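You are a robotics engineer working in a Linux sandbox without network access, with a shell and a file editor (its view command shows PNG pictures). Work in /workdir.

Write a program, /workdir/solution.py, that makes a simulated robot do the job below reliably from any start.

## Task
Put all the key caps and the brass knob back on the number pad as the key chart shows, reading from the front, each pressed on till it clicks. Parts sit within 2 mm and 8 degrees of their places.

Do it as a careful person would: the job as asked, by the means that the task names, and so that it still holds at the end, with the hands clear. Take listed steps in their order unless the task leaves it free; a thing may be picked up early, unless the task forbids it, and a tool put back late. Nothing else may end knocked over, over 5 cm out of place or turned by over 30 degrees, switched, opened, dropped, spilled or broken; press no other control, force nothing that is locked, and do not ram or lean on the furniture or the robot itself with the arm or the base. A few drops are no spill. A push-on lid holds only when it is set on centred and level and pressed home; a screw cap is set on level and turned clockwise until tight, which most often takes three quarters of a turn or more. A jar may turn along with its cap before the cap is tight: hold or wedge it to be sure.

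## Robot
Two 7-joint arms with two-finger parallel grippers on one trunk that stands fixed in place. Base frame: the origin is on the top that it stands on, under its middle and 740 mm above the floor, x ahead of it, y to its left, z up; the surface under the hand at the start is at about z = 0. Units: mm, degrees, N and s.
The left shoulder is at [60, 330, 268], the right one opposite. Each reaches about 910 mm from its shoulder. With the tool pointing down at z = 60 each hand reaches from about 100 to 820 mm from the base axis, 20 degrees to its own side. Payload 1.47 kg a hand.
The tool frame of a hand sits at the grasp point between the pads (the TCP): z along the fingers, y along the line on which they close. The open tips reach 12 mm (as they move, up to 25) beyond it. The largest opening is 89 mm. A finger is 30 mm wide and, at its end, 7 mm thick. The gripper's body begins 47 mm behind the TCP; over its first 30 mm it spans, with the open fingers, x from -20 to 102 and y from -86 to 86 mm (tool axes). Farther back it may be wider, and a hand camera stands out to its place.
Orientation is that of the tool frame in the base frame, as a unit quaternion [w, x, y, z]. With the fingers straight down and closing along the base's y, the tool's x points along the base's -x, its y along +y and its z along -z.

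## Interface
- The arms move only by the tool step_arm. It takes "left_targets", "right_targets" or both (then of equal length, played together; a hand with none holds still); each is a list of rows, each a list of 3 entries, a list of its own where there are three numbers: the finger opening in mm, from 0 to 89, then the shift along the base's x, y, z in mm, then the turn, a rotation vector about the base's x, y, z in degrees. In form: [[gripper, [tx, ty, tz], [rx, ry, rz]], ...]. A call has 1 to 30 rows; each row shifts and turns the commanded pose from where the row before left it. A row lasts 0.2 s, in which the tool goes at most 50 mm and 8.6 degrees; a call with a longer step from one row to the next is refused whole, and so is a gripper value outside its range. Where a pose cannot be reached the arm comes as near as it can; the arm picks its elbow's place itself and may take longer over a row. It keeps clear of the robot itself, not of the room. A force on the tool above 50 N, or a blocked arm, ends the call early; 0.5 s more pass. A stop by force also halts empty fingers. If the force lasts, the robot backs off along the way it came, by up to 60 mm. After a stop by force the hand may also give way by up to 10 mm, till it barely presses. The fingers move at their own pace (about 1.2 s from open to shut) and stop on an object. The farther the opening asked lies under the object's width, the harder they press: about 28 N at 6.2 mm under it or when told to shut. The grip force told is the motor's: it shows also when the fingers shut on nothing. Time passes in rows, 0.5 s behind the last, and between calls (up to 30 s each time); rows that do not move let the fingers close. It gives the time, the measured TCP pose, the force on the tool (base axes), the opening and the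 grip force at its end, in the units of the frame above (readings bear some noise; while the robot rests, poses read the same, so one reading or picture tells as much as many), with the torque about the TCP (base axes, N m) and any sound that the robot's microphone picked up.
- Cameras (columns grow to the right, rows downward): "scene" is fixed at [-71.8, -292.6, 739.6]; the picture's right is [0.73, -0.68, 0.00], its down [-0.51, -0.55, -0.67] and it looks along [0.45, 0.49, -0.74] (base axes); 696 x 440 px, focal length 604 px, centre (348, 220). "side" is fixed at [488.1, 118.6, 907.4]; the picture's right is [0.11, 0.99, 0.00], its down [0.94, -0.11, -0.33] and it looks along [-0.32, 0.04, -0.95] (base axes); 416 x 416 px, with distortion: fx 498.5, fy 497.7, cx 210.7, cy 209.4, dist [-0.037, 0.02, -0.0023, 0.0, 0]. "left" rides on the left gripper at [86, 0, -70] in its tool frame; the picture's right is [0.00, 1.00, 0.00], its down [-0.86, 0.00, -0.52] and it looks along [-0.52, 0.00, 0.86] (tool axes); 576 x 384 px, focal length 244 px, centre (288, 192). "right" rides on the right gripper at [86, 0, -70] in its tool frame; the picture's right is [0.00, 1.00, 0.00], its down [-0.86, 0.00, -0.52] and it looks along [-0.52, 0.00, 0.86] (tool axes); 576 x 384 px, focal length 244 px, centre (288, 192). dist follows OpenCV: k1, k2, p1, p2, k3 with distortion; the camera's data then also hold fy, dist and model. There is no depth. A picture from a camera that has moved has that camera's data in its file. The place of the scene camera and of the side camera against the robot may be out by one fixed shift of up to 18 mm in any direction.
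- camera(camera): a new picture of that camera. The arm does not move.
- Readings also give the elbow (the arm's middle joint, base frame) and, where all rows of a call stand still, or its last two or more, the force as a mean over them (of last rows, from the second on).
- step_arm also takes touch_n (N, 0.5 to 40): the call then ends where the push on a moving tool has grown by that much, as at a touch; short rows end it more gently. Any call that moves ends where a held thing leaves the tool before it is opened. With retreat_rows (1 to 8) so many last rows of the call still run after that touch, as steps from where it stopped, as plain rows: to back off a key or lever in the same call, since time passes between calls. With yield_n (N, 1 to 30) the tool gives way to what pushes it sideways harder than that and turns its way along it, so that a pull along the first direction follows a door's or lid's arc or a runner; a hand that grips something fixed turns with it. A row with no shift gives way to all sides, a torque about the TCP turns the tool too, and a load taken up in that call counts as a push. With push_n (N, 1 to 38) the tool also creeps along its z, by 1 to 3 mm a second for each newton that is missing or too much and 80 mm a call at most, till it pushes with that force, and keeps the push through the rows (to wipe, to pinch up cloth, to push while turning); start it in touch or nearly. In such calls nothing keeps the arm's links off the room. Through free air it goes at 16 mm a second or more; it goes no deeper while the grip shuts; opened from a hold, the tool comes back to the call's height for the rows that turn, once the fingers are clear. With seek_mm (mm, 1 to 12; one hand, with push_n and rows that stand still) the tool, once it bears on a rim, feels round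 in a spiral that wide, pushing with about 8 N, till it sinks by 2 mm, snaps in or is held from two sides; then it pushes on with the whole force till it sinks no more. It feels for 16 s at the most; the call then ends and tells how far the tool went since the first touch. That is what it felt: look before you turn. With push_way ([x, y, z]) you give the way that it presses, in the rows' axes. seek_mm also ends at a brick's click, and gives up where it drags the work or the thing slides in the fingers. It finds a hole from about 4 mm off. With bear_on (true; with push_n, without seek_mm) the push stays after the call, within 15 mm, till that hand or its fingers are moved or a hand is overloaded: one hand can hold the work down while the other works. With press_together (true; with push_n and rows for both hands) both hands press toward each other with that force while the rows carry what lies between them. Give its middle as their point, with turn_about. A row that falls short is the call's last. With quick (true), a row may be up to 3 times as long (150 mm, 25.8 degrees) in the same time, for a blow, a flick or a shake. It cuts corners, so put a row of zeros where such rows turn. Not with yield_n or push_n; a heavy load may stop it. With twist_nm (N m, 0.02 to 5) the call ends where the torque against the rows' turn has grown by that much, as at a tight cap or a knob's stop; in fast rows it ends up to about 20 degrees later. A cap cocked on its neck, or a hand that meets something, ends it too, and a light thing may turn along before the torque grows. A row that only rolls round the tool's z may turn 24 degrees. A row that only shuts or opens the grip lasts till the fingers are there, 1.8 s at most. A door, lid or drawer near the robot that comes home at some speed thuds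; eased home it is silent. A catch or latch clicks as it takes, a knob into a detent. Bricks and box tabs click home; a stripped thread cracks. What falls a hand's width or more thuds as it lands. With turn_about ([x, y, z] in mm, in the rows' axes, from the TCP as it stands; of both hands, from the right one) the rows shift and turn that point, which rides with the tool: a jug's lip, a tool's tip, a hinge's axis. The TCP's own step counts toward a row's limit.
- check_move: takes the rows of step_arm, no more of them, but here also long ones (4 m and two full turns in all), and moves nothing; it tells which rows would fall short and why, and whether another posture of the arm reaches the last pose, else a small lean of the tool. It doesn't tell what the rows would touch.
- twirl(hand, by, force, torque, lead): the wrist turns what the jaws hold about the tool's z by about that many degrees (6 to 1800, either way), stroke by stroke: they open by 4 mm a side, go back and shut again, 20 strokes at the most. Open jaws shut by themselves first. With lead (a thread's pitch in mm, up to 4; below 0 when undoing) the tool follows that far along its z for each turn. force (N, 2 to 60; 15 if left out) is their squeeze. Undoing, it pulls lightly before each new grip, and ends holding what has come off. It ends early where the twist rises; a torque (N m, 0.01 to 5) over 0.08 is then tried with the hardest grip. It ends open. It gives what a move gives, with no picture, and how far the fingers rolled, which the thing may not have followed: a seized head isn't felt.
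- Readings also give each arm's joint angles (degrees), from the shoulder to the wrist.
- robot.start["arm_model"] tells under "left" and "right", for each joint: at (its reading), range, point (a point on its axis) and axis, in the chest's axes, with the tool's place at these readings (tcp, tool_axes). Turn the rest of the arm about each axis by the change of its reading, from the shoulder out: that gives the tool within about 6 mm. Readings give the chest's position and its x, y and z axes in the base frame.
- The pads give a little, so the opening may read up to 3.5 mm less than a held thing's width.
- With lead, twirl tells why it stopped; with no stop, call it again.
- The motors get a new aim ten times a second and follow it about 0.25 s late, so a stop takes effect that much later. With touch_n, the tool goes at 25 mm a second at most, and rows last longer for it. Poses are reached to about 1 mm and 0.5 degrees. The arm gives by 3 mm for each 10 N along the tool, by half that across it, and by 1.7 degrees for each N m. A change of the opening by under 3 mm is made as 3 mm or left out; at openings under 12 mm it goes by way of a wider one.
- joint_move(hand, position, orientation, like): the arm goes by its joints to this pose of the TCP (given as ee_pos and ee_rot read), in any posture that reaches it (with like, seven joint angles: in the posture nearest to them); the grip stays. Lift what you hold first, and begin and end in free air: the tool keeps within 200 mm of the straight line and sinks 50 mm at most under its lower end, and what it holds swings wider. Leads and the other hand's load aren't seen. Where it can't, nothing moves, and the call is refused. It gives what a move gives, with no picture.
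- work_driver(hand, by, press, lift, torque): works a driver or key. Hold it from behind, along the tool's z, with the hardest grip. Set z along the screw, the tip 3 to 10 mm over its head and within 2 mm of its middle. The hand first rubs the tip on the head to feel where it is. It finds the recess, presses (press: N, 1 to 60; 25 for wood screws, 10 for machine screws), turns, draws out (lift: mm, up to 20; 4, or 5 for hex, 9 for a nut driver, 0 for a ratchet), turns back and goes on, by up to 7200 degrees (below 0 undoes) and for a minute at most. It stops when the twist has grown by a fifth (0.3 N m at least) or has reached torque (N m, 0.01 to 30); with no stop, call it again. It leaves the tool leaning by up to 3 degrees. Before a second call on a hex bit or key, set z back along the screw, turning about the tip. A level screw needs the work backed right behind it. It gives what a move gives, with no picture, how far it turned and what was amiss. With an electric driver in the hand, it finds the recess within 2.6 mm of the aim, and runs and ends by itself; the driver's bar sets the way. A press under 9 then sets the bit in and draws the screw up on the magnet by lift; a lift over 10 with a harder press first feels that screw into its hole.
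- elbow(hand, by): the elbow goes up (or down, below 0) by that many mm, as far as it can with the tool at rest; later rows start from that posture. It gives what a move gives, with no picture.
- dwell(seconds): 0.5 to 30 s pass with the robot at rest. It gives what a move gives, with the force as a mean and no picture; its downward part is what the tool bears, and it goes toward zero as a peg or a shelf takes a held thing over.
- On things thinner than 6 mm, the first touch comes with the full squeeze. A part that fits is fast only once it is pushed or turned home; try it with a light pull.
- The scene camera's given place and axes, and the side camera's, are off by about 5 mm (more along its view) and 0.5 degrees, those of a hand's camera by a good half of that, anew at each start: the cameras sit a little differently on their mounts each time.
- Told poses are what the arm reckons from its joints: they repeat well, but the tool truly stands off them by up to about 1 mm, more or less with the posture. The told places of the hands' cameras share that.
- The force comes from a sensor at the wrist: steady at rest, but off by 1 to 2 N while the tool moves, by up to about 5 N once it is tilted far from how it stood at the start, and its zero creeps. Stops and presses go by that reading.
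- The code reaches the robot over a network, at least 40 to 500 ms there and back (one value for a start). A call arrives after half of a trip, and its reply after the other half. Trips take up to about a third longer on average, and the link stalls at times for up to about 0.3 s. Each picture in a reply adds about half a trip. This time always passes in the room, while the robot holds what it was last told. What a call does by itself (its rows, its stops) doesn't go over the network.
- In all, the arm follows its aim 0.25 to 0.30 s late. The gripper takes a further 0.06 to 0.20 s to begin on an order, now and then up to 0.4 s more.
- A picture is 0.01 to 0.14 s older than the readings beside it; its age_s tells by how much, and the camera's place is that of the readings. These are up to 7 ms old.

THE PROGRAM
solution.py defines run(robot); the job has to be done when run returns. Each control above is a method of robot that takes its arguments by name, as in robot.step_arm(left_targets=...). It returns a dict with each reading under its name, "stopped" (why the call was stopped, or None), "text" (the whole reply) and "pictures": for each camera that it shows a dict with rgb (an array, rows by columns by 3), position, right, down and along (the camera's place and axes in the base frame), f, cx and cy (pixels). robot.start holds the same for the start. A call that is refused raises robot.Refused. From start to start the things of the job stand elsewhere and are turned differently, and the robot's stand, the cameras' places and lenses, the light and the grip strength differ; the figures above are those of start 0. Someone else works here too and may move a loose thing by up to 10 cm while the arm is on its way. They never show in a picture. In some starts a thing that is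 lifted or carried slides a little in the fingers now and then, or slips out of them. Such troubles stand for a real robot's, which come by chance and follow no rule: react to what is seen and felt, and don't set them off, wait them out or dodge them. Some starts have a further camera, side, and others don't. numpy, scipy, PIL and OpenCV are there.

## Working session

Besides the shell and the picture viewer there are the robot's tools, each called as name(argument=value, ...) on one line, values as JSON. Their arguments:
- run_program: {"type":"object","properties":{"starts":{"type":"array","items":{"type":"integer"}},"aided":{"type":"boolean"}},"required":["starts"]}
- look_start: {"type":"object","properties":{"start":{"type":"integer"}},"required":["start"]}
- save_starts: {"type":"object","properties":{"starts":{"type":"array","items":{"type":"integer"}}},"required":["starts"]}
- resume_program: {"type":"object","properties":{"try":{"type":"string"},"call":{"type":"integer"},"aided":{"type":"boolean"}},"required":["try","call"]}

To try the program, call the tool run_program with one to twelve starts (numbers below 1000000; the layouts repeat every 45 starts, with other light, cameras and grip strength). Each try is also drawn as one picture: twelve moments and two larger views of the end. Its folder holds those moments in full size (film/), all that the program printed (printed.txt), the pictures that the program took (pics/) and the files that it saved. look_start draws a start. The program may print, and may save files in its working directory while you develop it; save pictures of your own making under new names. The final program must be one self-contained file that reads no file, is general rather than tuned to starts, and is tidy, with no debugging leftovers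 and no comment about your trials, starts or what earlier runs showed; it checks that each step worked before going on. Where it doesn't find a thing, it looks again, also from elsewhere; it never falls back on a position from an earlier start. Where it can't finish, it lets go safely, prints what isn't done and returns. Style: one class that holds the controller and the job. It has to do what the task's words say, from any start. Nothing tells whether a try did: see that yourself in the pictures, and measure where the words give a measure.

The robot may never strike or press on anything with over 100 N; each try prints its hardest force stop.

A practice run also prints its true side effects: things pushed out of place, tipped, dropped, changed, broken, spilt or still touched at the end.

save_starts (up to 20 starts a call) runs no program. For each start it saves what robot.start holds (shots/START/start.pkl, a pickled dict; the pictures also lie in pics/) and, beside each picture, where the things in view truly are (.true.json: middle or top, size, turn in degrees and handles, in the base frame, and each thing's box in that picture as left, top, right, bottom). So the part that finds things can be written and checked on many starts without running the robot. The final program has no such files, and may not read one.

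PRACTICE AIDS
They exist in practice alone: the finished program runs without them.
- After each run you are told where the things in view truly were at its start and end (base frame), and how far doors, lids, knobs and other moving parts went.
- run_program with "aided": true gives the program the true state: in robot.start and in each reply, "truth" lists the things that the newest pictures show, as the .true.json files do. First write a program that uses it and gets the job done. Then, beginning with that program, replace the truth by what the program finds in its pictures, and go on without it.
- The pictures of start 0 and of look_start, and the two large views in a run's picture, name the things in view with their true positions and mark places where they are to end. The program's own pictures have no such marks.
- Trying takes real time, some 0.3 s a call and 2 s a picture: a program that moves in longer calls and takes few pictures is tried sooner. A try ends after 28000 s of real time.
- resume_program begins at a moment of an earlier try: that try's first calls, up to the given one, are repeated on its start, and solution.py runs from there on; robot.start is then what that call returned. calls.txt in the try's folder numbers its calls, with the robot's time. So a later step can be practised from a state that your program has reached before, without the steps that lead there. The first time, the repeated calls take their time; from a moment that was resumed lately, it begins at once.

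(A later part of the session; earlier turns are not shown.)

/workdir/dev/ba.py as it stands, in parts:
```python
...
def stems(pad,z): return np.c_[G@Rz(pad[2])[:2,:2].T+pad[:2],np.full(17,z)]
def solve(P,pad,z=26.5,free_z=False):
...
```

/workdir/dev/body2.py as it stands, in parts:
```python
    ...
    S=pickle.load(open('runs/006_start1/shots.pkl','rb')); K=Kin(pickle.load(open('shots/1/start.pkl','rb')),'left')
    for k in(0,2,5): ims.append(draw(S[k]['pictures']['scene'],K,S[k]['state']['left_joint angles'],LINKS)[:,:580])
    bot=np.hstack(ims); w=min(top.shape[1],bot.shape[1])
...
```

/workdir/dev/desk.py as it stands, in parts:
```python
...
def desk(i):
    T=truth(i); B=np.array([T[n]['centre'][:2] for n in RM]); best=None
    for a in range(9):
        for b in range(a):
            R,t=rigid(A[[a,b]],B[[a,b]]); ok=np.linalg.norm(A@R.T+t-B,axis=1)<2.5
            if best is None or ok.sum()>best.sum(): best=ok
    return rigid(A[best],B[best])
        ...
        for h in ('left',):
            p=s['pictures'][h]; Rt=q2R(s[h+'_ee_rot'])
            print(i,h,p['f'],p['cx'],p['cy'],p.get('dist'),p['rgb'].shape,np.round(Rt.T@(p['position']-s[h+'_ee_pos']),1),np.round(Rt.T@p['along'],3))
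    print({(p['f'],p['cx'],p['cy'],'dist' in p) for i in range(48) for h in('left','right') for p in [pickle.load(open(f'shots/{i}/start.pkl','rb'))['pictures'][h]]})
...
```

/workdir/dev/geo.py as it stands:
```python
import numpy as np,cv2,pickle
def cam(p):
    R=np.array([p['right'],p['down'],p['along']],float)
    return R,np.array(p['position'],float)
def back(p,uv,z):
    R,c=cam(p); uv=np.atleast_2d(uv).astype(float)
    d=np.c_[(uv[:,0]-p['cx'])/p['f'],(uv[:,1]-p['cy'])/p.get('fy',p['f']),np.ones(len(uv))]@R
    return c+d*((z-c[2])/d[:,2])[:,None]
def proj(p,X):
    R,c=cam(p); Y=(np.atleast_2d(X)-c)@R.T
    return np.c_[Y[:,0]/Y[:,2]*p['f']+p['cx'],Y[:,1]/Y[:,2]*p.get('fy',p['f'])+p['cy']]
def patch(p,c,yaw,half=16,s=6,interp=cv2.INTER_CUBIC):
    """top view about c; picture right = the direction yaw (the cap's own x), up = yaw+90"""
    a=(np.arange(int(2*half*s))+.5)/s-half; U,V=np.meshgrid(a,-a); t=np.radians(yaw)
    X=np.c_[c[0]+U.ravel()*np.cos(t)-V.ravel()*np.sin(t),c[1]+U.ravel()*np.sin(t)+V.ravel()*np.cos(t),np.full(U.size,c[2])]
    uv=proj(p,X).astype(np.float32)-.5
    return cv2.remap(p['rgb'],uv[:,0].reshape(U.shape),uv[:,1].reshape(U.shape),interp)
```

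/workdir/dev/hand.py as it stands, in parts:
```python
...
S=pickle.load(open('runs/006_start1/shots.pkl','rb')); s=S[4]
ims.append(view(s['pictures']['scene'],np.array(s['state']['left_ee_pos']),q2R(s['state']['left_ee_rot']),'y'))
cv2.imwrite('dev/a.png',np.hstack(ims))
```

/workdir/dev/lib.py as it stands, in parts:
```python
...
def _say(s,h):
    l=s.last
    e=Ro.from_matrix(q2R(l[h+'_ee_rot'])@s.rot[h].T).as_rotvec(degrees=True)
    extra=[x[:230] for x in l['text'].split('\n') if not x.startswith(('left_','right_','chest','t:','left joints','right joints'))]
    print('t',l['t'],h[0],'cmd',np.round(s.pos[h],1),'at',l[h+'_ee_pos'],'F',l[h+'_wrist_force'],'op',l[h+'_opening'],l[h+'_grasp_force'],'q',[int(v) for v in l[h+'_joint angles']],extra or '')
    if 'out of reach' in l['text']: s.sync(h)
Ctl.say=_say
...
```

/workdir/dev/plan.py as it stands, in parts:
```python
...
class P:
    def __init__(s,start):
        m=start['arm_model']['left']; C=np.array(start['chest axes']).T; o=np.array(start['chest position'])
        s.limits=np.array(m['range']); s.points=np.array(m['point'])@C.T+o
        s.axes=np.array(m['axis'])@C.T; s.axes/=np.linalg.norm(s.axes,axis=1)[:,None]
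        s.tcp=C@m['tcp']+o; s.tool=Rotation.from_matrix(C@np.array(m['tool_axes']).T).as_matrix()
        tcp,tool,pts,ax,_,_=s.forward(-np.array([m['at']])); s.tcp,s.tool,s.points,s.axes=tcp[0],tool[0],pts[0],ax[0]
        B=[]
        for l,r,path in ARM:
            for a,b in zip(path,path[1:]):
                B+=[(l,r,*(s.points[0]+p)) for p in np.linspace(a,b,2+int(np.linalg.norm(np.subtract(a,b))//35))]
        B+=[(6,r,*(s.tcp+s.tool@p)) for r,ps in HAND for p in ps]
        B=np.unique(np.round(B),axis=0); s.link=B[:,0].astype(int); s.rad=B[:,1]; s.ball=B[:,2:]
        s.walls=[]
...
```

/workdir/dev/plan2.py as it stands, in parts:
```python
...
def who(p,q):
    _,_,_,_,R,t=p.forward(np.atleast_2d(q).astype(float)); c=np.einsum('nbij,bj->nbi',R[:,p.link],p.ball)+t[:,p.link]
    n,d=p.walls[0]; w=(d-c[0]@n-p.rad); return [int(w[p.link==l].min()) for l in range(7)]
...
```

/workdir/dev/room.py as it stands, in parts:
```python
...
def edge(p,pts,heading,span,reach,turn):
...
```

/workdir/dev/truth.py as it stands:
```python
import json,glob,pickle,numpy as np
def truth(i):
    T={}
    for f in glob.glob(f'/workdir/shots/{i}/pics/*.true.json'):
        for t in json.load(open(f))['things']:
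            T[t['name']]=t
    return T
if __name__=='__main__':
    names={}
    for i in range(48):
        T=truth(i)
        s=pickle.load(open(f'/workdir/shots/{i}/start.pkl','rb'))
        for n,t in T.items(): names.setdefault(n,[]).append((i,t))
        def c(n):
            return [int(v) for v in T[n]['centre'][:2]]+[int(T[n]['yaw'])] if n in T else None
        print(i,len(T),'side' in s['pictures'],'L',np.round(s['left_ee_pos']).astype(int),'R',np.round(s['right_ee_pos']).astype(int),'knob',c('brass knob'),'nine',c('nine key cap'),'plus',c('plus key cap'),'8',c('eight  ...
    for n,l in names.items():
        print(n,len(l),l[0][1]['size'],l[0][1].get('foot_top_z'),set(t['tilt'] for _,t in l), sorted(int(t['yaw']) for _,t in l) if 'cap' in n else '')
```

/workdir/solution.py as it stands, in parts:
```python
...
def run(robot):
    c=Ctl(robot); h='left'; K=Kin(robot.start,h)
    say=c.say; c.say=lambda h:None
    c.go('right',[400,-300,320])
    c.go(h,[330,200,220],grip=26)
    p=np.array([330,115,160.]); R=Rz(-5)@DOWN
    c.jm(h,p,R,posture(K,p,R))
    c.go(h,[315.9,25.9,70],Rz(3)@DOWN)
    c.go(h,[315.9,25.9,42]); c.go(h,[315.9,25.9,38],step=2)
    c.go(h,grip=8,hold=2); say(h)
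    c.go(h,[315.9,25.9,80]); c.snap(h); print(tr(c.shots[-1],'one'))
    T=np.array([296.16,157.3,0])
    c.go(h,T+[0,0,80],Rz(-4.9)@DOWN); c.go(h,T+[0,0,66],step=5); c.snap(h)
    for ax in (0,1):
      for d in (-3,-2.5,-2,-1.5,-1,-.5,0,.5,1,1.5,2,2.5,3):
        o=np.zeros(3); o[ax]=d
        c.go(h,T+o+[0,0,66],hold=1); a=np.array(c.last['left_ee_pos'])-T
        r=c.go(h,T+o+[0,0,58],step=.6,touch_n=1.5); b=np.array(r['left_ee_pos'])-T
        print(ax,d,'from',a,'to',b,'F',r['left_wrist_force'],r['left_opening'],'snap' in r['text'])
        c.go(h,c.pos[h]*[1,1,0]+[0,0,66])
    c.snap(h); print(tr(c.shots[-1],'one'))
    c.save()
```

View /workdir/dev/a.png

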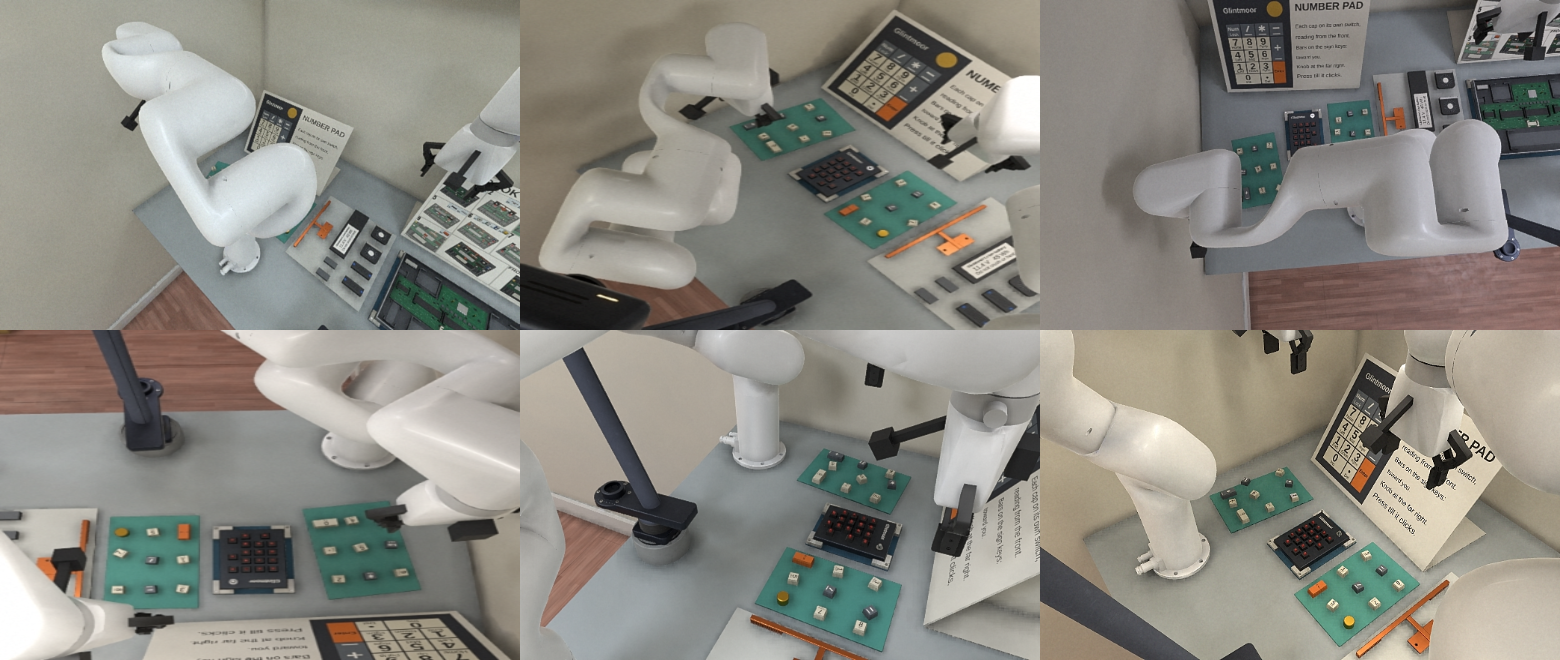

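```bash
cd /workdir; cat > dev/job.py <<'E'
"""Puts the key caps and the brass knob back on the number pad, with the left arm and its camera."""
import cv2
import numpy as np
from scipy.optimize import least_squares
from scipy.spatial.transform import Rotation

# The key chart: row from the back and column from the left of each key's switch.
CHART = {
    "lock": (0, 0), "divide": (0, 1), "times": (0, 2), "minus": (0, 3),
    "seven": (1, 0), "eight": (1, 1), "nine": (1, 2), "plus": (1.5, 3),
    "four": (2, 0), "five": (2, 1), "six": (2, 2),
    "one": (3, 0), "two": (3, 1), "three": (3, 2), "enter": (3.5, 3),
    "zero": (4, 0.5), "dot": (4, 2),
}
PITCH = 19.05
# Places on the pad: x to its back, y to its left.
SEATS = {name: np.array([2 - row, 1.5 - column]) * PITCH for name, (row, column) in CHART.items()}

# Heights above the desk, in mm.
MAT_TOP = 4.0
STEM_MIDDLE, STEM_TOP = 26.5, 29.3
TRAVEL_Z = 105.0
TRAVEL_FLOOR = 52.0

# Outline of the arm, stretched upward, from the shoulder: link, radius, centre line.
ARM_OUTLINE = [
    (0, 52, [(0, 0, -250), (0, 0, 0)]),
    (1, 56, [(0, 0, 0), (0, -65, 0), (0, -62, 130), (0, 0, 150)]),
    (2, 58, [(0, 0, 190), (52, -22, 293), (52, 20, 293)]),
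    (3, 58, [(52, 55, 293), (-25, 50, 400), (-25, 0, 410), (-25, 0, 470)]),
    (4, 45, [(-25, 0, 470), (-25, 48, 560), (-25, 48, 636)]),
    (5, 43, [(-25, 40, 636), (-25, -28, 636), (-25, 0, 636), (-101, 0, 690)]),
    (5, 42, [(-101, 0, 630), (-101, 0, 730)]),
]
# Outline of the hand in the tool frame: radius, centre; mirrored in y.
HAND_OUTLINE = [
    (19, (88, 0, -76)), (12, (60, 0, -97)), (22, (-40, 5, -94)), (36, (0, 22, -70)),
    (38, (0, 14, -120)), (16, (0, 52, -52)), (18, (0, 28, -15)), (16, (0, 8, 14)),
]
DOWN = np.diag([-1.0, 1.0, -1.0])
UP = np.array([0.0, 0.0, 1.0])


class Setback(Exception):
    """A step did not work out."""


def turn(axis, degrees):
    return Rotation.from_euler(axis, degrees, degrees=True).as_matrix()


def facing(yaw, lean=0.0):
    """Tool orientation with the fingers down, leaning about the line on which they close."""
    return turn("z", yaw) @ DOWN @ turn("y", lean)


def heading(yaw):
    return np.array([np.cos(np.radians(yaw)), np.sin(np.radians(yaw))])


def wrap(degrees):
    return (degrees + 180.0) % 360.0 - 180.0


def project(view, points):
    seen = (points - view["position"]) @ view["axes"].T
    return seen[..., :2] / np.maximum(seen[..., 2:], 1.0) * view["f"] + view["centre"]


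def unproject(view, pixels, height):
    rays = np.c_[(pixels - view["centre"]) / view["f"], np.ones(len(pixels))] @ view["axes"]
    return view["position"] + rays * ((height - view["position"][2]) / np.minimum(rays[:, 2:], -1e-3))


def sample(view, image, points):
    """The image's values at a grid of points in the room; NaN outside the picture."""
    pixels = project(view, points).astype(np.float32) - 0.5
    return cv2.remap(image, pixels[..., 0], pixels[..., 1], cv2.INTER_LINEAR, borderValue=(np.nan,) * 3)


class NumberPadJob:
    def __init__(self, robot):
        self.robot = robot
        self.state = robot.start
        self.aim, self.aim_rot = self.position, self.rotation
        self.grip = self.state["left_opening"]
        self.mount = np.zeros(6)
        self.walls = []
        self.mats = []
        self.pad = None
        self.read_arm_model()

    # ---------------------------------------------------------------- readings

    @property
    def position(self):
        return np.array(self.state["left_ee_pos"])

    @property
    def rotation(self):
        return Rotation.from_quat(np.roll(self.state["left_ee_rot"], -1)).as_matrix()

    @property
    def joints(self):
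        return np.array(self.state["left_joint angles"])

    # ---------------------------------------------------------------- arm model and planning

    def read_arm_model(self):
        model = self.state["arm_model"]["left"]
        chest, origin = np.array(self.state["chest axes"]), np.array(self.state["chest position"])
        self.limits = np.array(model["range"])
        self.pivots = model["point"] @ chest + origin
        self.axes = model["axis"] @ chest
        self.axes /= np.linalg.norm(self.axes, axis=1, keepdims=True)
        self.tcp = model["tcp"] @ chest + origin
        self.tool = Rotation.from_matrix((model["tool_axes"] @ chest).T).as_matrix()
        stretched = self.forward(-np.array([model["at"]]))
        self.tcp, self.tool, self.pivots, self.axes = (part[0] for part in stretched[:4])
        balls = [(6, radius, *(self.tcp + self.tool @ (x, side * y, z)))
                 for radius, (x, y, z) in HAND_OUTLINE for side in (-1, 1)]
        for link, radius, line in ARM_OUTLINE:
            for a, b in zip(line, line[1:]):
                count = 2 + int(np.linalg.norm(np.subtract(a, b)) // 40)
                balls += [(link, radius, *(self.pivots[0] + point)) for point in np.linspace(a, b, count)]
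        balls = np.unique(np.round(balls), axis=0)
        self.ball_link, self.ball_radius, self.ball_centre = balls[:, 0].astype(int), balls[:, 1], balls[:, 2:]

    def forward(self, postures):
        """For each posture: TCP, tool axes, and each joint's pivot, axis, link turn and link shift."""
        rot, shift = np.tile(np.eye(3), (len(postures), 1, 1)), np.zeros((len(postures), 3))
        links = []
        for pivot, axis, angle in zip(self.pivots, self.axes, np.radians(postures).T[:, :, None, None]):
            cross = np.cross(np.eye(3), axis)
            moved = rot @ pivot + shift
            rot = rot @ (np.eye(3) + np.sin(angle) * cross + (1 - np.cos(angle)) * (cross @ cross))
            shift = moved - rot @ pivot
            links.append((moved, rot @ axis, rot, shift))
        return (rot @ self.tcp + shift, rot @ self.tool, *(np.stack(part, 1) for part in zip(*links)))

    def inverse(self, position, rotation, postures, keep_wrist):
        """Draws the postures to a tool pose; also tells which of them got there."""
        postures = np.array(postures, float)
        for _ in range(25 if keep_wrist else 12):
            tcp, tool, pivots, axes, _, _ = self.forward(postures)
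            miss = np.c_[(position - tcp) / 300, Rotation.from_matrix(rotation @ tool.transpose(0, 2, 1)).as_rotvec()]
            jacobian = np.concatenate([np.cross(axes, tcp[:, None] - pivots) / 300, axes], 2)
            if keep_wrist:
                jacobian[:, 4] = 0
            normal = jacobian.transpose(0, 2, 1) @ jacobian + 1e-4 * np.eye(6)
            step = (jacobian @ np.linalg.solve(normal, miss[..., None]))[..., 0]
            postures += np.degrees(step / np.maximum(1, np.abs(step).max(1, keepdims=True) / 0.4))
        return postures, np.abs(miss).max(1) < 2e-3

    def postures_for(self, position, rotation):
        """The arm's postures for a tool pose, all round the roll of the forearm."""
        away = position - self.pivots[0]
        bearing = -np.degrees(np.arctan2(away[1], away[0]))
        seeds = np.array([[bearing - twist, 10, twist, 140, roll, bend, 0]
                          for roll in range(-160, 161, 10) for bend in (-35, 35) for twist in (-50, 50)], float)
        offset = rotation @ self.forward(seeds)[1].transpose(0, 2, 1)
        seeds[:, 6] = np.degrees(np.arctan2(offset[:, 1, 0], offset[:, 0, 0]))
        postures, reached = self.inverse(position, rotation, seeds, keep_wrist=True)
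        postures = postures[reached]
        postures = np.vstack([postures, postures * [1, -1, 1, 1, 1, 1, 1] + [180, 0, 180, 0, 0, 0, 0]])
        postures[:, ::2] = wrap(postures[:, ::2])
        return postures[np.unique(np.round(postures / 3), axis=0, return_index=True)[1]]

    def clearances(self, postures):
        """For each posture: mm to the room, mm to the robot, degrees to a joint's end, lowest height."""
        _, _, _, _, rots, shifts = self.forward(postures)
        link, radius = self.ball_link, self.ball_radius
        balls = np.einsum("nbij,bj->nbi", rots[:, link], self.ball_centre) + shifts[:, link]
        outer, inner, far = link > 1, link <= 1, link >= 5
        room = np.min([(offset - balls @ normal - radius)[:, outer].min(1) for normal, offset in self.walls], 0)
        gaps = np.linalg.norm(balls[:, inner, None] - balls[:, None, far], axis=3) - radius[inner, None] - radius[far]
        mast = (np.linalg.norm(balls[..., :2], axis=2) - radius).min(1) - 40
        ends = np.minimum(postures - self.limits[:, 0], self.limits[:, 1] - postures).min(1)
        return room, np.minimum(gaps.min((1, 2)) - 20, mast), ends, (balls[..., 2] - radius)[:, outer].min(1)

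    def strain(self, postures):
        """How cramped each posture is; infinite where it is not safe."""
        room, body, ends, _ = self.clearances(postures)
        elbow = self.forward(postures)[2][:, 3, 2]
        lack = np.maximum(0, [1 - room / 40, 1 - body / 25, 1 - ends / 30, 1 - np.abs(postures[:, 1]) / 12,
                              (520 - elbow) / 200])
        return np.where((room > 6) & (body > 0) & (ends > 10), [4, 1, 2, 0.3, 0.6] @ lack ** 2, np.inf)

    def plan(self, rotation, *stops):
        """The best posture at the first stop from which the tool can slide to the others, and its cost."""
        first = postures = self.postures_for(stops[0], rotation)
        if not len(first):
            return np.inf, None
        cost = self.strain(first)
        for stop in stops[1:]:
            postures, reached = self.inverse(stop, rotation, postures, keep_wrist=False)
            cost = np.where(reached, np.maximum(cost, self.strain(postures)), np.inf)
        cost += np.abs(first - self.joints).mean(1) / 250
        return cost.min(), first[cost.argmin()]

    def route(self, goal):
        """Postures that lead to the goal in straight joint moves, clear of the room and the robot."""
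        start = self.joints
        ends = np.array(self.clearances(np.array([start, goal]))).min(1)
        least = np.minimum([20, 12, 8, TRAVEL_FLOOR], ends - [3, 3, 3, 1])

        def is_clear(a, b):
            way = np.linspace(a, b, 3 + int(np.abs(a - b).max() / 4))
            tilt = self.forward(way)[1][:, 2, 2].max()
            return tilt < -0.3 and (np.array(self.clearances(way)).min(1) > least).all()

        if is_clear(start, goal):
            return [goal]
        random = np.random.default_rng(0)
        trees = [[[start]], [[goal]]]
        for spread in np.repeat([10, 20, 30, 45, 60], 12):
            vias = start + random.random((40, 1)) * (goal - start) + random.normal(0, spread, (40, 7))
            vias = vias[(np.array(self.clearances(vias)).T > [30, 20, 15, 90]).all(1)]
            for via in vias[:12]:
                ways = [next((way for way in tree[:1] + tree[:0:-1][:3] if is_clear(way[-1], via)), None) for tree in trees]
                if ways[0] and ways[1]:
                    return ways[0][1:] + [via] + ways[1][::-1]
                for tree, way in zip(trees, ways):
                    if way:
                        tree.append(way + [via])
        raise Setback("no clear way for the arm")

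    # ---------------------------------------------------------------- motion

    def slide(self, position=None, rotation=None, grip=None, step=30.0, rest=0, **options):
        """Moves the tool straight. Tells whether it was stopped on the way."""
        position = self.aim if position is None else np.array(position, float)
        rotation = self.aim_rot if rotation is None else rotation
        self.grip = self.grip if grip is None else grip
        shift = position - self.aim
        swing = Rotation.from_matrix(rotation @ self.aim_rot.T).as_rotvec(degrees=True)
        count = int(np.clip(np.ceil(max(np.linalg.norm(shift) / step, np.linalg.norm(swing) / 6)), 1, 30 - rest))
        rows = [[float(self.grip), (shift / count).tolist(), (swing / count).tolist()]] * count
        rows += [[float(self.grip), [0, 0, 0], [0, 0, 0]]] * rest
        self.state = self.robot.step_arm(left_targets=rows, **options)
        short = "out of reach" in self.state["text"]
        if short or self.state["stopped"]:
            self.aim, self.aim_rot = self.position, self.rotation
        else:
            self.aim, self.aim_rot = position, rotation
        if short:
            raise Setback("a pose was out of reach")
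        return bool(self.state["stopped"])

    def swing_to(self, position, rotation, posture):
        quaternion = np.roll(Rotation.from_matrix(rotation).as_quat(), 1)
        try:
            self.state = self.robot.joint_move(hand="left", position=position.tolist(),
                                               orientation=quaternion.tolist(), like=posture.tolist())
        except self.robot.Refused as refusal:
            raise Setback(f"the arm refused a move ({refusal})")
        self.aim, self.aim_rot = position, rotation
        if self.state["stopped"]:
            self.aim, self.aim_rot = self.position, self.rotation
            raise Setback("the arm was stopped on its way")

    def rise(self):
        if self.aim[2] < TRAVEL_Z - 5:
            self.slide(np.r_[self.aim[:2], TRAVEL_Z])

    def travel(self, position, rotation, posture):
        """Goes through free air to a tool pose in the given posture."""
        self.rise()
        for via in self.route(posture)[:-1]:
            tcp, tool = self.forward(via[None])[:2]
            self.swing_to(tcp[0], tool[0], via)
        self.swing_to(position, rotation, posture)

    def park_right_arm(self):
        here = np.array(self.state["right_ee_pos"])
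        lift = np.array([0, 0, max(0.0, 340 - here[2])])
        across = np.r_[np.array([340, -340]) - here[:2], 0]
        opening = self.state["right_opening"]
        rows = [[opening, (lift / 3).tolist(), [0, 0, 0]]] * 3 + [[opening, (across / 15).tolist(), [0, 0, 0]]] * 15
        self.state = self.robot.step_arm(right_targets=rows)
        self.walls.append((np.array([0.0, -1.0, 0.0]), -self.state["right_ee_pos"][1] - 90))

    # ---------------------------------------------------------------- pictures

    def view_of(self, picture, mount):
        """A picture with its camera, shifted and turned on its mount."""
        axes = np.array([picture["right"], picture["down"], picture["along"]])
        return {"rgb": picture["rgb"].astype(np.float32), "f": picture["f"],
                "centre": np.array([picture["cx"], picture["cy"]]),
                "position": picture["position"] + mount[:3] @ axes,
                "axes": Rotation.from_rotvec(mount[3:], degrees=True).as_matrix() @ axes}

    def snapshot(self):
        return self.robot.camera(camera="left")["pictures"]["left"]

    def look(self):
        return self.view_of(self.snapshot(), self.mount)

    def face(self, spot, yaws=range(0, 360, 45), heights=(TRAVEL_Z, 150.0, 210.0)):
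        """Brings the hand's camera over a spot on the desk. Tells whether there was room for that."""
        for height in heights:
            options = []
            for yaw in yaws:
                position = np.r_[spot + 28 * heading(yaw), height]
                cost, posture = self.plan(facing(yaw), position)
                options.append((cost, position, facing(yaw), posture))
            cost, *pose = min(options, key=lambda option: option[0])
            if cost < 3:
                self.travel(*pose)
                return True
        return False

    # ---------------------------------------------------------------- the room

    def mat_outlines(self, view):
        """The green mats' outlines on the desk."""
        red, green, blue = cv2.split(cv2.GaussianBlur(view["rgb"], (0, 0), 1))
        teal = (green > 1.22 * red + 3) & (blue > red + 0.25 * (green - red)) & (green > blue)
        teal = cv2.morphologyEx(teal.astype(np.uint8), cv2.MORPH_OPEN, np.ones((3, 3)))
        outlines = []
        for contour in cv2.findContours(teal, cv2.RETR_EXTERNAL, cv2.CHAIN_APPROX_NONE)[0]:
            hull = cv2.convexHull(unproject(view, contour[:, 0] + 0.5, MAT_TOP)[:, :2].astype(np.float32))[:, 0]
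            if len(contour) > 40 and 3000 < cv2.contourArea(hull) < 36000:
                outlines.append(hull)
        return outlines

    def edge_beyond(self, view, points, yaw, overhang, reach):
        """The nearest long straight edge on the desk beyond the points: its normal and its offset."""
        image = np.log(cv2.GaussianBlur(view["rgb"], (0, 0), 0.8) + 8)
        edges = []
        for angle in yaw + np.arange(-20, 21):
            normal, along = heading(angle), heading(angle + 90)
            offsets = (points @ normal).max() + np.arange(0, reach, 2.0)
            span = np.linspace((points @ along).min() - overhang, (points @ along).max() + overhang, 80)
            grid = offsets[:, None, None] * normal + span[:, None] * along
            strip = sample(view, image, np.dstack([grid, np.zeros(grid.shape[:2])]))
            steps = strip[4:] - strip[:-4]
            visible = np.isfinite(steps[..., 0]).sum(1) > 20
            contrast = np.zeros(len(steps))
            contrast[visible] = np.linalg.norm(np.nanmedian(steps[visible], 1), axis=1)
            peaks = np.nonzero((contrast[1:-1] >= contrast[:-2]) & (contrast[1:-1] > contrast[2:]))[0] + 1
            edges += [(contrast[i], 2 * i, normal, offsets[i + 2]) for i in peaks if contrast[i] > 0.15]
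        if not edges:
            return heading(yaw), (points @ heading(yaw)).max() + 25
        clear = min(0.45, 0.5 * max(edge[0] for edge in edges))
        nearest = min(edge[1] for edge in edges if edge[0] > clear)
        return max((edge for edge in edges if edge[1] < nearest + 16), key=lambda edge: edge[0])[2:]

    def read_room(self, view):
        """Finds the two mats, the wall beside them and the key chart that leans behind them."""
        mats = sorted(self.mat_outlines(view), key=lambda outline: -outline[:, 1].mean())
        if len(mats) < 2:
            raise Setback("the mats are not in view")
        self.mats = mats[:2]
        wall, wall_offset = self.edge_beyond(view, mats[0], 90, 40, 200)
        ahead = np.degrees(np.arctan2(wall[1], wall[0])) - 90
        chart, chart_offset = self.edge_beyond(view, np.vstack(self.mats), ahead, -30, 150)
        self.ahead = ahead
        self.walls[1:] = [(np.r_[wall, 0], wall_offset - 10), (np.r_[0.866 * chart, -0.5], 0.866 * (chart_offset - 5))]

    # ---------------------------------------------------------------- the pad

    def red_spots(self, view):
        """Pixel centres of the switches' red stems."""
        red, green, blue = cv2.split(cv2.GaussianBlur(view["rgb"], (0, 0), 0.6))
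        redness = red - np.maximum(green, blue)
        mask = (redness > 12) & (green < 0.62 * red) & (green - blue < 0.3 * redness)
        count, labels, boxes, _ = cv2.connectedComponentsWithStats(mask.astype(np.uint8))
        spots = []
        for label, (x, y, width, height, area) in enumerate(boxes):
            if 5 < area < 500 and x > 2 and y > 2:
                patch = redness[y - 2:y + height + 2, x - 2:x + width + 2]
                weights = np.clip((patch / np.percentile(redness[labels == label], 90) - 0.25) / 0.3, 0, 1)
                moments = cv2.moments(weights)
                spots.append(np.array([moments["m10"], moments["m01"]]) / moments["m00"] + (x - 1.5, y - 1.5))
        return np.reshape(spots, (-1, 2))

    def on_pad(self, places, height, pad=None):
        """Room coordinates of places on the pad, which is given as x, y, rise and yaw."""
        pad = self.pad if pad is None else pad
        places = np.array(places, float)
        points = np.concatenate([places, np.broadcast_to(height, places.shape[:-1])[..., None]], -1)
        return points @ turn("z", pad[3]).T + pad[:3]

    def match_stems(self, view):
        """The pad's pose from the pattern of its bare stems, or None."""
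        spots = unproject(view, self.red_spots(view), STEM_MIDDLE)[:, :2]
        seats = np.array(list(SEATS.values()))
        best, pose = 13, None
        for yaw in self.ahead + np.arange(-45, 46, 2) if len(spots) else []:
            origins = spots[:, None] - seats @ turn("z", yaw)[:2, :2].T
            origins = origins.reshape(-1, 2)
            votes = np.maximum(0, 1 - np.sum((origins[:, None] - origins) ** 2, 2) / 36).sum(1)
            if votes.max() > best:
                best, pose = votes.max(), np.r_[origins[votes.argmax()], 0, yaw]
        return pose

    def find_pad(self):
        middle = np.mean([outline.mean(0) for outline in self.mats], 0)
        for offset in [(0, 0), (50, 0), (-50, 0), (0, 50), (0, -50)]:
            if self.face(middle + offset):
                self.pad = self.match_stems(self.look())
                if self.pad is not None:
                    return
        raise Setback("the number pad was not found")

    def calibrate(self):
        """Finds how the camera sits on the hand, from a touch on a stem and views of the stems."""
        seats = np.array(list(SEATS.values()))
        middle = self.on_pad(SEATS["five"], STEM_TOP)
        sights, rises = [], []
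        for yaw in self.pad[3] + np.array([0, 90, 180, 270]):
            high, low = np.r_[middle[:2], 150], np.r_[middle[:2] + 25 * heading(yaw), 72]
            cost, posture = self.plan(facing(yaw), high, low, middle + 24 * UP)
            if cost > 3:
                continue
            self.travel(high, facing(yaw), posture)
            pictures = [self.snapshot()]
            self.slide(low)
            pictures.append(self.snapshot())
            self.slide(middle + 32 * UP, touch_n=8)
            if self.slide(middle + 18 * UP, step=0.8, touch_n=1.5):
                rises.append(self.position[2] - 24.2 - STEM_TOP)
            self.slide(np.r_[middle[:2], TRAVEL_Z], facing(yaw))
            for picture in pictures:
                view = self.view_of(picture, self.mount)
                spots = self.red_spots(view)
                gaps = np.linalg.norm(unproject(view, spots, STEM_MIDDLE)[:, None] - self.on_pad(seats, STEM_MIDDLE), axis=2)
                near = gaps.min(1) < 8
                sights.append((picture, spots[near], seats[gaps.argmin(1)[near]]))
        if len(rises) < 2:
            raise Setback("the pad could not be measured")
        rise = np.median(rises)

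        def misfit(guess):
            pad = np.r_[guess[6:8], rise, guess[8]]
            return np.concatenate([(project(self.view_of(picture, guess[:6]), self.on_pad(places, STEM_MIDDLE, pad)) - spots).ravel()
                                   for picture, spots, places in sights] + [guess[:3] / 5, guess[3:6] * 2])

        fit = least_squares(misfit, np.r_[self.mount, self.pad[[0, 1, 3]]], loss="soft_l1", f_scale=0.5)
        self.mount, self.pad = fit.x[:6], np.r_[fit.x[6:8], rise, fit.x[8]]
        print("calib", np.round(fit.x, 2), np.round(rises, 2), np.sqrt(np.mean(fit.fun ** 2)).round(2), [len(s[1]) for s in sights])
E
cat > dev/harness.py <<'E'
"""dev only: logs calls and keeps pictures"""
import numpy as np,pickle,time
np.set_printoptions(suppress=True,precision=2,linewidth=200)
class Spy:
    def __init__(s,robot,verbose=False):
        s.r=robot; s.start=robot.start; s.Refused=robot.Refused; s.shots=[]; s.last=robot.start; s.job=None; s.log=open('log.txt','w'); s.tag=''; s.n=0; s.minroom=99
    def __getattr__(s,name):
        f=getattr(s.r,name)
        def call(**kw):
            r=f(**kw); s.n+=1
            if name=='camera':
                j=s.job
                s.shots.append(dict(pic=r['pictures'][kw['camera']],truth=r.get('truth'),state={k:v for k,v in s.last.items() if k not in('pictures','truth','arm_model')},tag=s.tag,mount=j.mount.copy(),pad=None if j.pad is None else j.pad.copy(),n=s.n))
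                print(s.n,'PICTURE',len(s.shots)-1,s.tag,file=s.log); return r
            if 'left_ee_pos' in r:
                s.last=r; q=np.array(r['left_joint angles'])
                extra=[x[:110] for x in r['text'].split('\n') if not x.startswith(('left_','right_','chest','t:','left joints','right joints'))]
                cl=np.array(s.job.clearances(q[None])).ravel().astype(int) if s.job and len(s.job.walls)>1 else [99]
                s.minroom=min(s.minroom,cl[0])
                dq=int(np.abs(q-kw['like']).max()) if 'like' in kw else ''
                print(s.n,name[:5],'t',r['t'],r['left_ee_pos'],'F',r['left_wrist_force'],'op',r['left_opening'],r['left_grasp_force'],'q',q.astype(int),dq,'cl',cl,extra or '',file=s.log); s.log.flush()
                if 'leant' in r['text'] or 'blocked' in r['text']: print('!!',s.n,extra)
            return r
        return call
    def save(s):
        pickle.dump(s.shots,open('shots.pkl','wb')); print('min room',s.minroom,'calls',s.n,'t',s.last['t'])
E
cat > dev/t_room.py <<'E'
import sys; sys.path.insert(0,'/workdir/dev')
from job import *
import pickle,time
from desk import desk
class Fake:
    def __init__(s,i): s.start=pickle.load(open(f'/workdir/shots/{i}/start.pkl','rb'))
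for i in range(48):
    j=NumberPadJob(Fake(i)); j.walls.append((np.array([0,-1.,0]),250)); R,t=desk(i)
    j.read_room(j.view_of(j.state['pictures']['left'],j.mount))
    (n,d),(m,e)=j.walls[1:]; c=R@[330,500]+t; wy=500+d-n[:2]@c; c=R@[450,200]+t; cx=450+e/.866-m[:2]@c/.866
    mid=np.mean([o.mean(0) for o in j.mats],0); log=[]
    def tr(p,r,q): t0=time.time(); log.append((len(j.route(q)),q.astype(int).tolist(),round(time.time()-t0,1)))
    j.travel=tr
    try: j.face(mid)
    except Setback as ex: log.append(ex)
    print(i,'wall %.0f %.1f chart %.0f %.1f'%(wy,np.degrees(np.arcsin(n[:2]@R[:,0])),cx,np.degrees(np.arcsin(m[:2]@R[:,1]/.866))),((mid-t)@R).astype(int),np.array(j.clearances(j.joints[None])).ravel().astype(int),log)
E
python dev/t_room.py
```

```text
0 wall 522 -1.3 chart 470 3.3 [337 219] [ 48  12  30 231] [(1, [-35, -30, 72, 148, 40, 49, 140], 0.0)]
1 wall 520 -2.0 chart 524 4.0 [388 221] [ 97 159  30 322] [(1, [-60, -36, 56, 158, 40, 51, 142], 0.0)]
2 wall 521 -1.5 chart 512 6.5 [307 226] [ 14 101  38 235] [(3, [-122, -31, 69, 149, -140, -49, 5], 0.2)]
3 wall 520 -1.3 chart 521 4.3 [323 218] [ 14  89  24 322] [(1, [-32, -32, 65, 152, 40, 50, 136], 0.0)]
4 wall 521 -2.5 chart 484 -3.5 [371 211] [ 58 162  26 287] [(1, [-47, -34, 61, 155, 40, 50, 115], 0.0)]
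5 wall 524 -0.9 chart 503 2.9 [317 211] [ 63  68  27 285] [(1, [-30, -46, 65, 156, 50, 58, 129], 0.0)]
6 wall 519 -0.9 chart 475 -3.1 [389 247] [ 22 152  25 229] [(1, [-46, -34, 60, 155, 40, 50, 116], 0.0)]
7 wall 517 -2.0 chart 518 11.0 [355 210] [  5 138  24 321] [(1, [-37, -45, 66, 155, 50, 58, 123], 0.0)]
8 wall 525 -1.4 chart 512 6.4 [319 226] [ 20 105  45 283] [(1, [59, -31, -69, 149, 140, -49, 111], 0.0)]
9 wall 526 1.4 chart 509 2.6 [265 211] [114 102  44 277] [(2, [-136, -32, 64, 152, -140, -50, 75], 0.0)]
10 wall 523 -0.9 chart 491 -3.1 [313 222] [ 16  80  27 322] [(1, [-33, -33, 64, 153, 40, 50, 133], 0.0)]
11 wall 524 -1.6 chart 480 2.6 [299 203] [ 85 106  52 322] [(2, [-127, -33, 64, 153, -140, -50, 84], 0.0)]
12 wall 515 -1.3 chart 515 1.3 [331 206] [108  30  25 219] [(2, [-69, -32, 65, 152, -140, -50, 98], 0.0)]
13 wall 513 -1.6 chart 494 -4.4 [349 226] [ 56 135  14 311] [(1, [-32, -35, 59, 156, 40, 50, 129], 0.0)]
14 wall 520 1.4 chart 479 0.6 [307 215] [ 66 101  37 234] [(3, [36, -32, -66, 151, 140, -49, 91], 0.0)]
15 wall 527 -1.0 chart 483 -5.0 [325 217] [ 25  92  29 309] [(1, [-41, -44, 68, 154, 50, 58, 121], 0.0)]
16 wall 521 1.4 chart 500 -1.4 [322 222] [ 22 103  48 296] [(3, [-112, -32, 66, 151, -140, -50, 101], 0.0)]
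17 wall 511 -2.1 chart 518 3.1 [336 225] [  0  92  25 322] [(1, [-35, -32, 66, 151, 40, 50, 133], 0.0)]
18 wall 518 0.0 chart 492 -4.0 [312 204] [ 45  10  32 247] [(1, [-31, -31, 70, 149, 40, 49, 142], 0.0)]
19 wall 529 -1.7 chart 530 2.7 [307 229] [ 96  42  27 226] [(2, [-70, -43, 70, 152, -130, -57, 140], 0.0)]
20 wall 522 -1.2 chart 486 4.2 [317 228] [ 50  11  31 218] [(1, [-29, -32, 64, 152, 40, 50, 137], 0.0)]
21 wall 522 -0.9 chart 507 2.9 [327 219] [ 21  25  37 253] [(1, [-40, -31, 68, 150, 40, 49, 132], 0.0)]
22 wall 528 -3.7 chart 508 9.7 [346 209] [ 83  62  34 252] [(2, [-66, -32, 66, 151, -140, -49, 147], 0.0)]
23 wall 526 -0.9 chart 541 3.9 [318 235] [ 29  30  33 254] [(1, [-33, -44, 67, 154, 50, 58, 129], 0.0)]
24 wall 528 -0.0 chart 508 -1.0 [343 222] [ 98  32  30 242] [(1, [-45, -32, 65, 152, 40, 50, 123], 0.0)]
25 wall 523 -1.0 chart 479 -10.0 [282 201] [ 13 188  66 311] [(4, [-135, -31, 68, 150, -140, -49, 81], 0.0)]
26 wall 524 -2.6 chart 484 3.6 [370 222] [ 39  30  43 287] [(2, [-54, -40, 85, 138, 50, 57, 130], 0.0)]
27 wall 522 -4.0 chart 517 -0.0 [425 248] [ 31 155  33 248] [(1, [-67, -42, 71, 150, 50, 57, 145], 0.0)]
28 wall 520 -1.3 chart 511 3.3 [296 225] [ 47 105  51 313] [(2, [41, -32, -67, 151, 140, -49, 96], 0.0)]
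29 wall 523 -0.7 chart 475 3.7 [301 215] [ 22  69  22 299] [(1, [-32, -31, 70, 149, 40, 49, 141], 0.0)]
30 wall 521 -1.6 chart 484 4.6 [326 208] [ 74  78  15 322] [(1, [-34, -31, 71, 148, 40, 49, 141], 0.0)]
31 wall 528 -0.6 chart 502 -2.4 [292 208] [ 22 189  56 242] [(3, [-138, -31, 69, 149, -140, -49, 79], 0.0)]
32 wall 521 -1.1 chart 483 5.1 [328 230] [ 18   0  36 255] [(1, [-31, -31, 69, 149, 40, 49, 141], 0.0)]
33 wall 522 -0.9 chart 509 1.9 [280 201] [ 33 101  38 237] [(3, [-112, -32, 65, 152, -140, -50, 10], 0.4)]
34 wall 531 -2.3 chart 472 2.3 [346 219] [ 24 116  24 319] [(1, [-38, -32, 66, 151, 40, 49, 130], 0.0)]
35 wall 524 -1.1 chart 502 9.1 [325 219] [ 44 104  22 322] [(1, [-40, -44, 68, 154, 50, 58, 123], 0.0)]
36 wall 519 -2.5 chart 480 3.5 [402 223] [ 64 154  27 272] [(1, [-61, -44, 67, 154, 50, 58, 147], 0.0)]
37 wall 528 -1.3 chart 505 -4.7 [329 224] [185  48  38 241] [(1, [-98, -32, 65, 152, -140, -50, 114], 0.0)]
38 wall 522 -3.1 chart 494 0.1 [396 224] [ 61 149  29 236] [(1, [-54, -32, 65, 152, 40, 50, 113], 0.0)]
39 wall 526 -3.8 chart 490 8.8 [359 211] [152 105  21 284] [(1, [-55, -46, 65, 157, 50, 58, 148], 0.0)]
40 wall 521 -0.8 chart 495 -0.2 [333 232] [ 13 109  24 321] [(1, [-35, -46, 65, 156, 50, 58, 124], 0.0)]
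41 wall 526 -3.1 chart 506 -6.9 [382 238] [ 34 172  22 252] [(1, [-49, -33, 63, 153, 40, 50, 116], 0.0)]
42 wall 523 0.3 chart 477 0.7 [383 232] [ 61 162  23 247] [(1, [-53, -33, 64, 153, 40, 50, 112], 0.0)]
43 wall 523 -1.0 chart 503 1.0 [355 235] [ 27 108  31 322] [(3, [-77, -30, 74, 146, -140, -49, 145], 0.0)]
44 wall 525 -1.0 chart 529 1.0 [308 208] [ 74 105  51 312] [(3, [-120, -33, 63, 153, -140, -50, 90], 0.0)]
45 wall 522 -1.2 chart 469 4.2 [365 214] [ 28  80  18 280] [(1, [-46, -29, 80, 142, 40, 50, 139], 0.0)]
46 wall 521 -1.0 chart 520 4.0 [379 213] [138 116  30 307] [(2, [-96, -31, 71, 148, -140, -49, 123], 0.0)]
47 wall 522 -0.4 chart 508 5.4 [337 228] [197 135  26 322] [(1, [-114, -32, 66, 151, -140, -50, 100], 0.0)]
```

```bash
cd /workdir; python - <<'E'
import re
s=open('dev/job.py').read()
s=s.replace('''        self.mats = mats[:2]
        wall, wall_offset''','''        self.mats = mats[:2]
        wall, wall_offset''')
s=s.replace('''        print("calib",''','''        self.read_room(self.view_of(self.robot.start["pictures"]["left"], self.mount))
        for picture, _, _ in sights:
            self.widen_mats(self.view_of(picture, self.mount))
        print("calib",''')
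s=s.replace('''    # ---------------------------------------------------------------- the pad
''','''    def widen_mats(self, view):
        """Adds what the view shows of the mats to their outlines."""
        for outline in self.mat_outlines(view):
            for index, mat in enumerate(self.mats):
                joined = cv2.convexHull(np.vstack([mat, outline]))[:, 0]
                if cv2.contourArea(joined) < 36000 and cv2.intersectConvexConvex(mat, outline)[0] > 500:
                    self.mats[index] = joined

    # ---------------------------------------------------------------- the pad
''')
open('dev/job.py','w').write(s)
E
cat > solution.py <<'E'
import sys
sys.path.insert(0,'/workdir/dev')
from job import *
from harness import Spy
def run(robot):
    spy=Spy(robot); j=spy.job=NumberPadJob(spy)
    try:
        j.park_right_arm(); j.slide(grip=0,rest=2)
        j.read_room(j.view_of(robot.start['pictures']['left'],j.mount))
        j.find_pad(); print('pad',j.pad); spy.tag='cal'; j.calibrate()
        print([int(cv2.contourArea(m)) for m in j.mats])
        for mat in j.mats:
            c=(mat.max(0)+mat.min(0))/2
            for a in(-65,0,65):
                spy.tag='survey'
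                if j.face(c+a*heading(j.ahead)): j.look()
                else: print('no room')
                for b in(-40,40):
                    opts=[]
                    for yaw in range(0,360,45):
                        p=np.r_[c+a*heading(j.ahead)+b*heading(j.ahead+90)+60*heading(yaw),TRAVEL_Z]
                        cost,q=j.plan(facing(yaw),p,p-35*UP); opts.append((cost,p,facing(yaw),q))
                    cost,*pose=min(opts,key=lambda o:o[0])
                    if cost<2:
                        j.travel(*pose); j.slide(pose[0]-35*UP); spy.tag='close'; j.look()
    finally: spy.save()
E
```

```text
(no output)
```

run_program(starts=[3,13,30], aided=true)

```text
start 3: the program ran to its end; ended at 105 s after 91 calls; force stops 0; side effects: none; picture: runs/010_start3/film.png
truly, at the start (base frame, mm): brass knob middle [271.0, -29.0, 12.0], turned 90.0 degrees; lock key cap middle [299.0, 375.0, 10.0], turned 46.0 degrees; divide key cap middle [334.0, 26.0, 10.0], turned -8.0 degrees; times key cap middle [384.0, 335.0, 10.0], turned -77.0 degrees; minus key cap middle [403.0, 17.0, 10.0], turned -85.0 degrees; seven key cap middle [337.0, -29.0, 10.0], turned -180.0 degrees; eight key cap middle [403.0, -29.0, 10.0], turned 0.0 degrees; nine key cap middle [378.0, 389.0, 10.0], turned 100.0 degrees; plus key cap middle [245.0, 350.0, 10.0], turned -77.0 degrees; four key cap middle [255.0, 305.0, 10.0], turned -71.0 degrees; five key cap middle [271.0, 17.0, 10.0], turned -80.0 degrees; six key cap middle [320.0, 320.0, 10.0], turned -65.0 degrees; one key cap middle [324.0, 63.0, 10.0], turned -140.0 degrees; two key cap middle [395.0, 290.0, 10.0], turned -85.0 degrees; three key cap middle [403.0, 63.0, 10.0],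 turned -102.0 degrees; enter key cap middle [271.0, 63.0, 10.0], turned -90.0 degrees
truly, at the end (base frame, mm): brass knob middle [271.0, -29.0, 12.0], turned 90.0 degrees; lock key cap middle [299.0, 375.0, 10.0], turned 46.0 degrees; divide key cap middle [334.0, 26.0, 10.0], turned -8.0 degrees; times key cap middle [384.0, 335.0, 10.0], turned -77.0 degrees; minus key cap middle [403.0, 17.0, 10.0], turned -85.0 degrees; seven key cap middle [337.0, -29.0, 10.0], turned -180.0 degrees; eight key cap middle [403.0, -29.0, 10.0], turned 0.0 degrees; nine key cap middle [378.0, 389.0, 10.0], turned 100.0 degrees; plus key cap middle [245.0, 350.0, 10.0], turned -77.0 degrees; four key cap middle [255.0, 305.0, 10.0], turned -71.0 degrees; five key cap middle [271.0, 17.0, 10.0], turned -80.0 degrees; six key cap middle [320.0, 320.0, 10.0], turned -65.0 degrees; one key cap middle [324.0, 63.0, 10.0], turned -140.0 degrees; two key cap middle [395.0, 290.0, 10.0], turned -85.0 degrees; three key cap middle [403.0, 63.0, 10.0], turned -102.0 degrees; enter key cap middle [271.0, 63.0, 10.0], turned -90.0 degrees
pad [326.58 161.76   0.     1.  ]
calib [ -0.19  -2.14  -1.04   0.08  -0.11  -0.08 324.69 163.82   0.35] [0.  0.2 0.  0. ] 0.27 [17, 16, 17, 17, 17, 17, 17, 17]
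[29794, 29762]
min room 48 calls 91 t 104.6

start 13: the program ran to its end; ended at 120 s after 92 calls; force stops 0; side effects: none; picture: runs/010_start13/film.png
truly, at the start (base frame, mm): brass knob middle [257.0, 2.0, 12.0], turned 94.0 degrees; lock key cap middle [281.0, 446.0, 10.0], turned -146.0 degrees; divide key cap middle [320.0, 52.0, 10.0], turned -92.0 degrees; times key cap middle [368.0, 379.0, 10.0], turned -134.0 degrees; minus key cap middle [386.0, 56.0, 10.0], turned -81.0 degrees; seven key cap middle [323.0, 6.0, 10.0], turned -176.0 degrees; eight key cap middle [389.0, 11.0, 10.0], turned 4.0 degrees; nine key cap middle [370.0, 426.0, 10.0], turned 30.0 degrees; plus key cap middle [226.0, 432.0, 10.0], turned -94.0 degrees; four key cap middle [221.0, 397.0, 10.0], turned 74.0 degrees; five key cap middle [254.0, 48.0, 10.0], turned -76.0 degrees; six key cap middle [277.0, 393.0, 10.0], turned 116.0 degrees; one key cap middle [317.0, 98.0, 10.0], turned -78.0 degrees; two key cap middle [352.0, 331.0, 10.0], turned -102.0 degrees; three key cap middle [383.0, 102.0, 10.0], turned -98.0 degrees; enter key cap middle [251.0, 94.0, 10.0], turned -86.0 degrees
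truly, at the end (base frame, mm): brass knob middle [257.0, 2.0, 12.0], turned 94.0 degrees; lock key cap middle [281.0, 446.0, 10.0], turned -146.0 degrees; divide key cap middle [320.0, 52.0, 10.0], turned -92.0 degrees; times key cap middle [368.0, 379.0, 10.0], turned -134.0 degrees; minus key cap middle [386.0, 56.0, 10.0], turned -81.0 degrees; seven key cap middle [323.0, 6.0, 10.0], turned -176.0 degrees; eight key cap middle [389.0, 11.0, 10.0], turned 4.0 degrees; nine key cap middle [370.0, 426.0, 10.0], turned 30.0 degrees; plus key cap middle [226.0, 432.0, 10.0], turned -94.0 degrees; four key cap middle [221.0, 397.0, 10.0], turned 74.0 degrees; five key cap middle [254.0, 48.0, 10.0], turned -76.0 degrees; six key cap middle [277.0, 393.0, 10.0], turned 116.0 degrees; one key cap middle [317.0, 98.0, 10.0], turned -78.0 degrees; two key cap middle [352.0, 331.0, 10.0], turned -102.0 degrees; three key cap middle [383.0, 102.0, 10.0], turned -98.0 degrees; enter key cap middle [251.0, 94.0, 10.0], turned -86.0 degrees
pad [300.51 197.79   0.     3.  ]
calib [ -1.08  -1.83  -4.18   0.21   0.09   0.   297.81 197.79   3.76] [-0.1 -0.2  0.  -0.2] 0.31 [17, 16, 17, 17, 17, 17, 17, 17]
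[29706, 29385]
min room 34 calls 92 t 119.6

start 30: the program ran to its end; ended at 124 s after 91 calls; force stops 0; side effects: none; picture: runs/010_start30/film.png
truly, at the start (base frame, mm): brass knob middle [254.0, -52.0, 12.0], turned 86.0 degrees; lock key cap middle [351.0, 340.0, 10.0], turned -115.0 degrees; divide key cap middle [323.0, -11.0, 10.0], turned -100.0 degrees; times key cap middle [404.0, 279.0, 10.0], turned -105.0 degrees; minus key cap middle [389.0, -16.0, 10.0], turned -89.0 degrees; seven key cap middle [319.0, -57.0, 10.0], turned 176.0 degrees; eight key cap middle [385.0, -62.0, 10.0], turned -4.0 degrees; nine key cap middle [434.0, 332.0, 10.0], turned -63.0 degrees; plus key cap middle [288.0, 357.0, 10.0], turned -105.0 degrees; four key cap middle [276.0, 313.0, 10.0], turned -99.0 degrees; five key cap middle [257.0, -6.0, 10.0], turned -84.0 degrees; six key cap middle [340.0, 296.0, 10.0], turned -93.0 degrees; one key cap middle [326.0, 35.0, 10.0], turned -86.0 degrees; two key cap middle [392.0, 234.0, 10.0], turned -113.0 degrees; three key cap middle [406.0, 37.0, 10.0], turned 93.0 degrees; enter key cap middle [260.0, 40.0, 10.0], turned -94.0 degrees
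truly, at the end (base frame, mm): brass knob middle [254.0, -52.0, 12.0], turned 86.0 degrees; lock key cap middle [351.0, 340.0, 10.0], turned -115.0 degrees; divide key cap middle [323.0, -11.0, 10.0], turned -100.0 degrees; times key cap middle [404.0, 279.0, 10.0], turned -105.0 degrees; minus key cap middle [389.0, -16.0, 10.0], turned -89.0 degrees; seven key cap middle [319.0, -57.0, 10.0], turned 176.0 degrees; eight key cap middle [385.0, -62.0, 10.0], turned -4.0 degrees; nine key cap middle [434.0, 332.0, 10.0], turned -63.0 degrees; plus key cap middle [288.0, 357.0, 10.0], turned -105.0 degrees; four key cap middle [276.0, 313.0, 10.0], turned -99.0 degrees; five key cap middle [257.0, -6.0, 10.0], turned -84.0 degrees; six key cap middle [340.0, 296.0, 10.0], turned -93.0 degrees; one key cap middle [326.0, 35.0, 10.0], turned -86.0 degrees; two key cap middle [392.0, 234.0, 10.0], turned -113.0 degrees; three key cap middle [406.0, 37.0, 10.0], turned 93.0 degrees; enter key cap middle [260.0, 40.0, 10.0], turned -94.0 degrees
pad [322.59 131.62   0.    -5.  ]
calib [ -1.03  -1.76  -5.    -0.03   0.02  -0.   319.73 132.75  -4.28] [0.9 0.8 0.2 0.4] 0.36 [17, 16, 17, 17, 17, 17, 17, 17]
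[30110, 29738]
min room 39 calls 91 t 123.6
```

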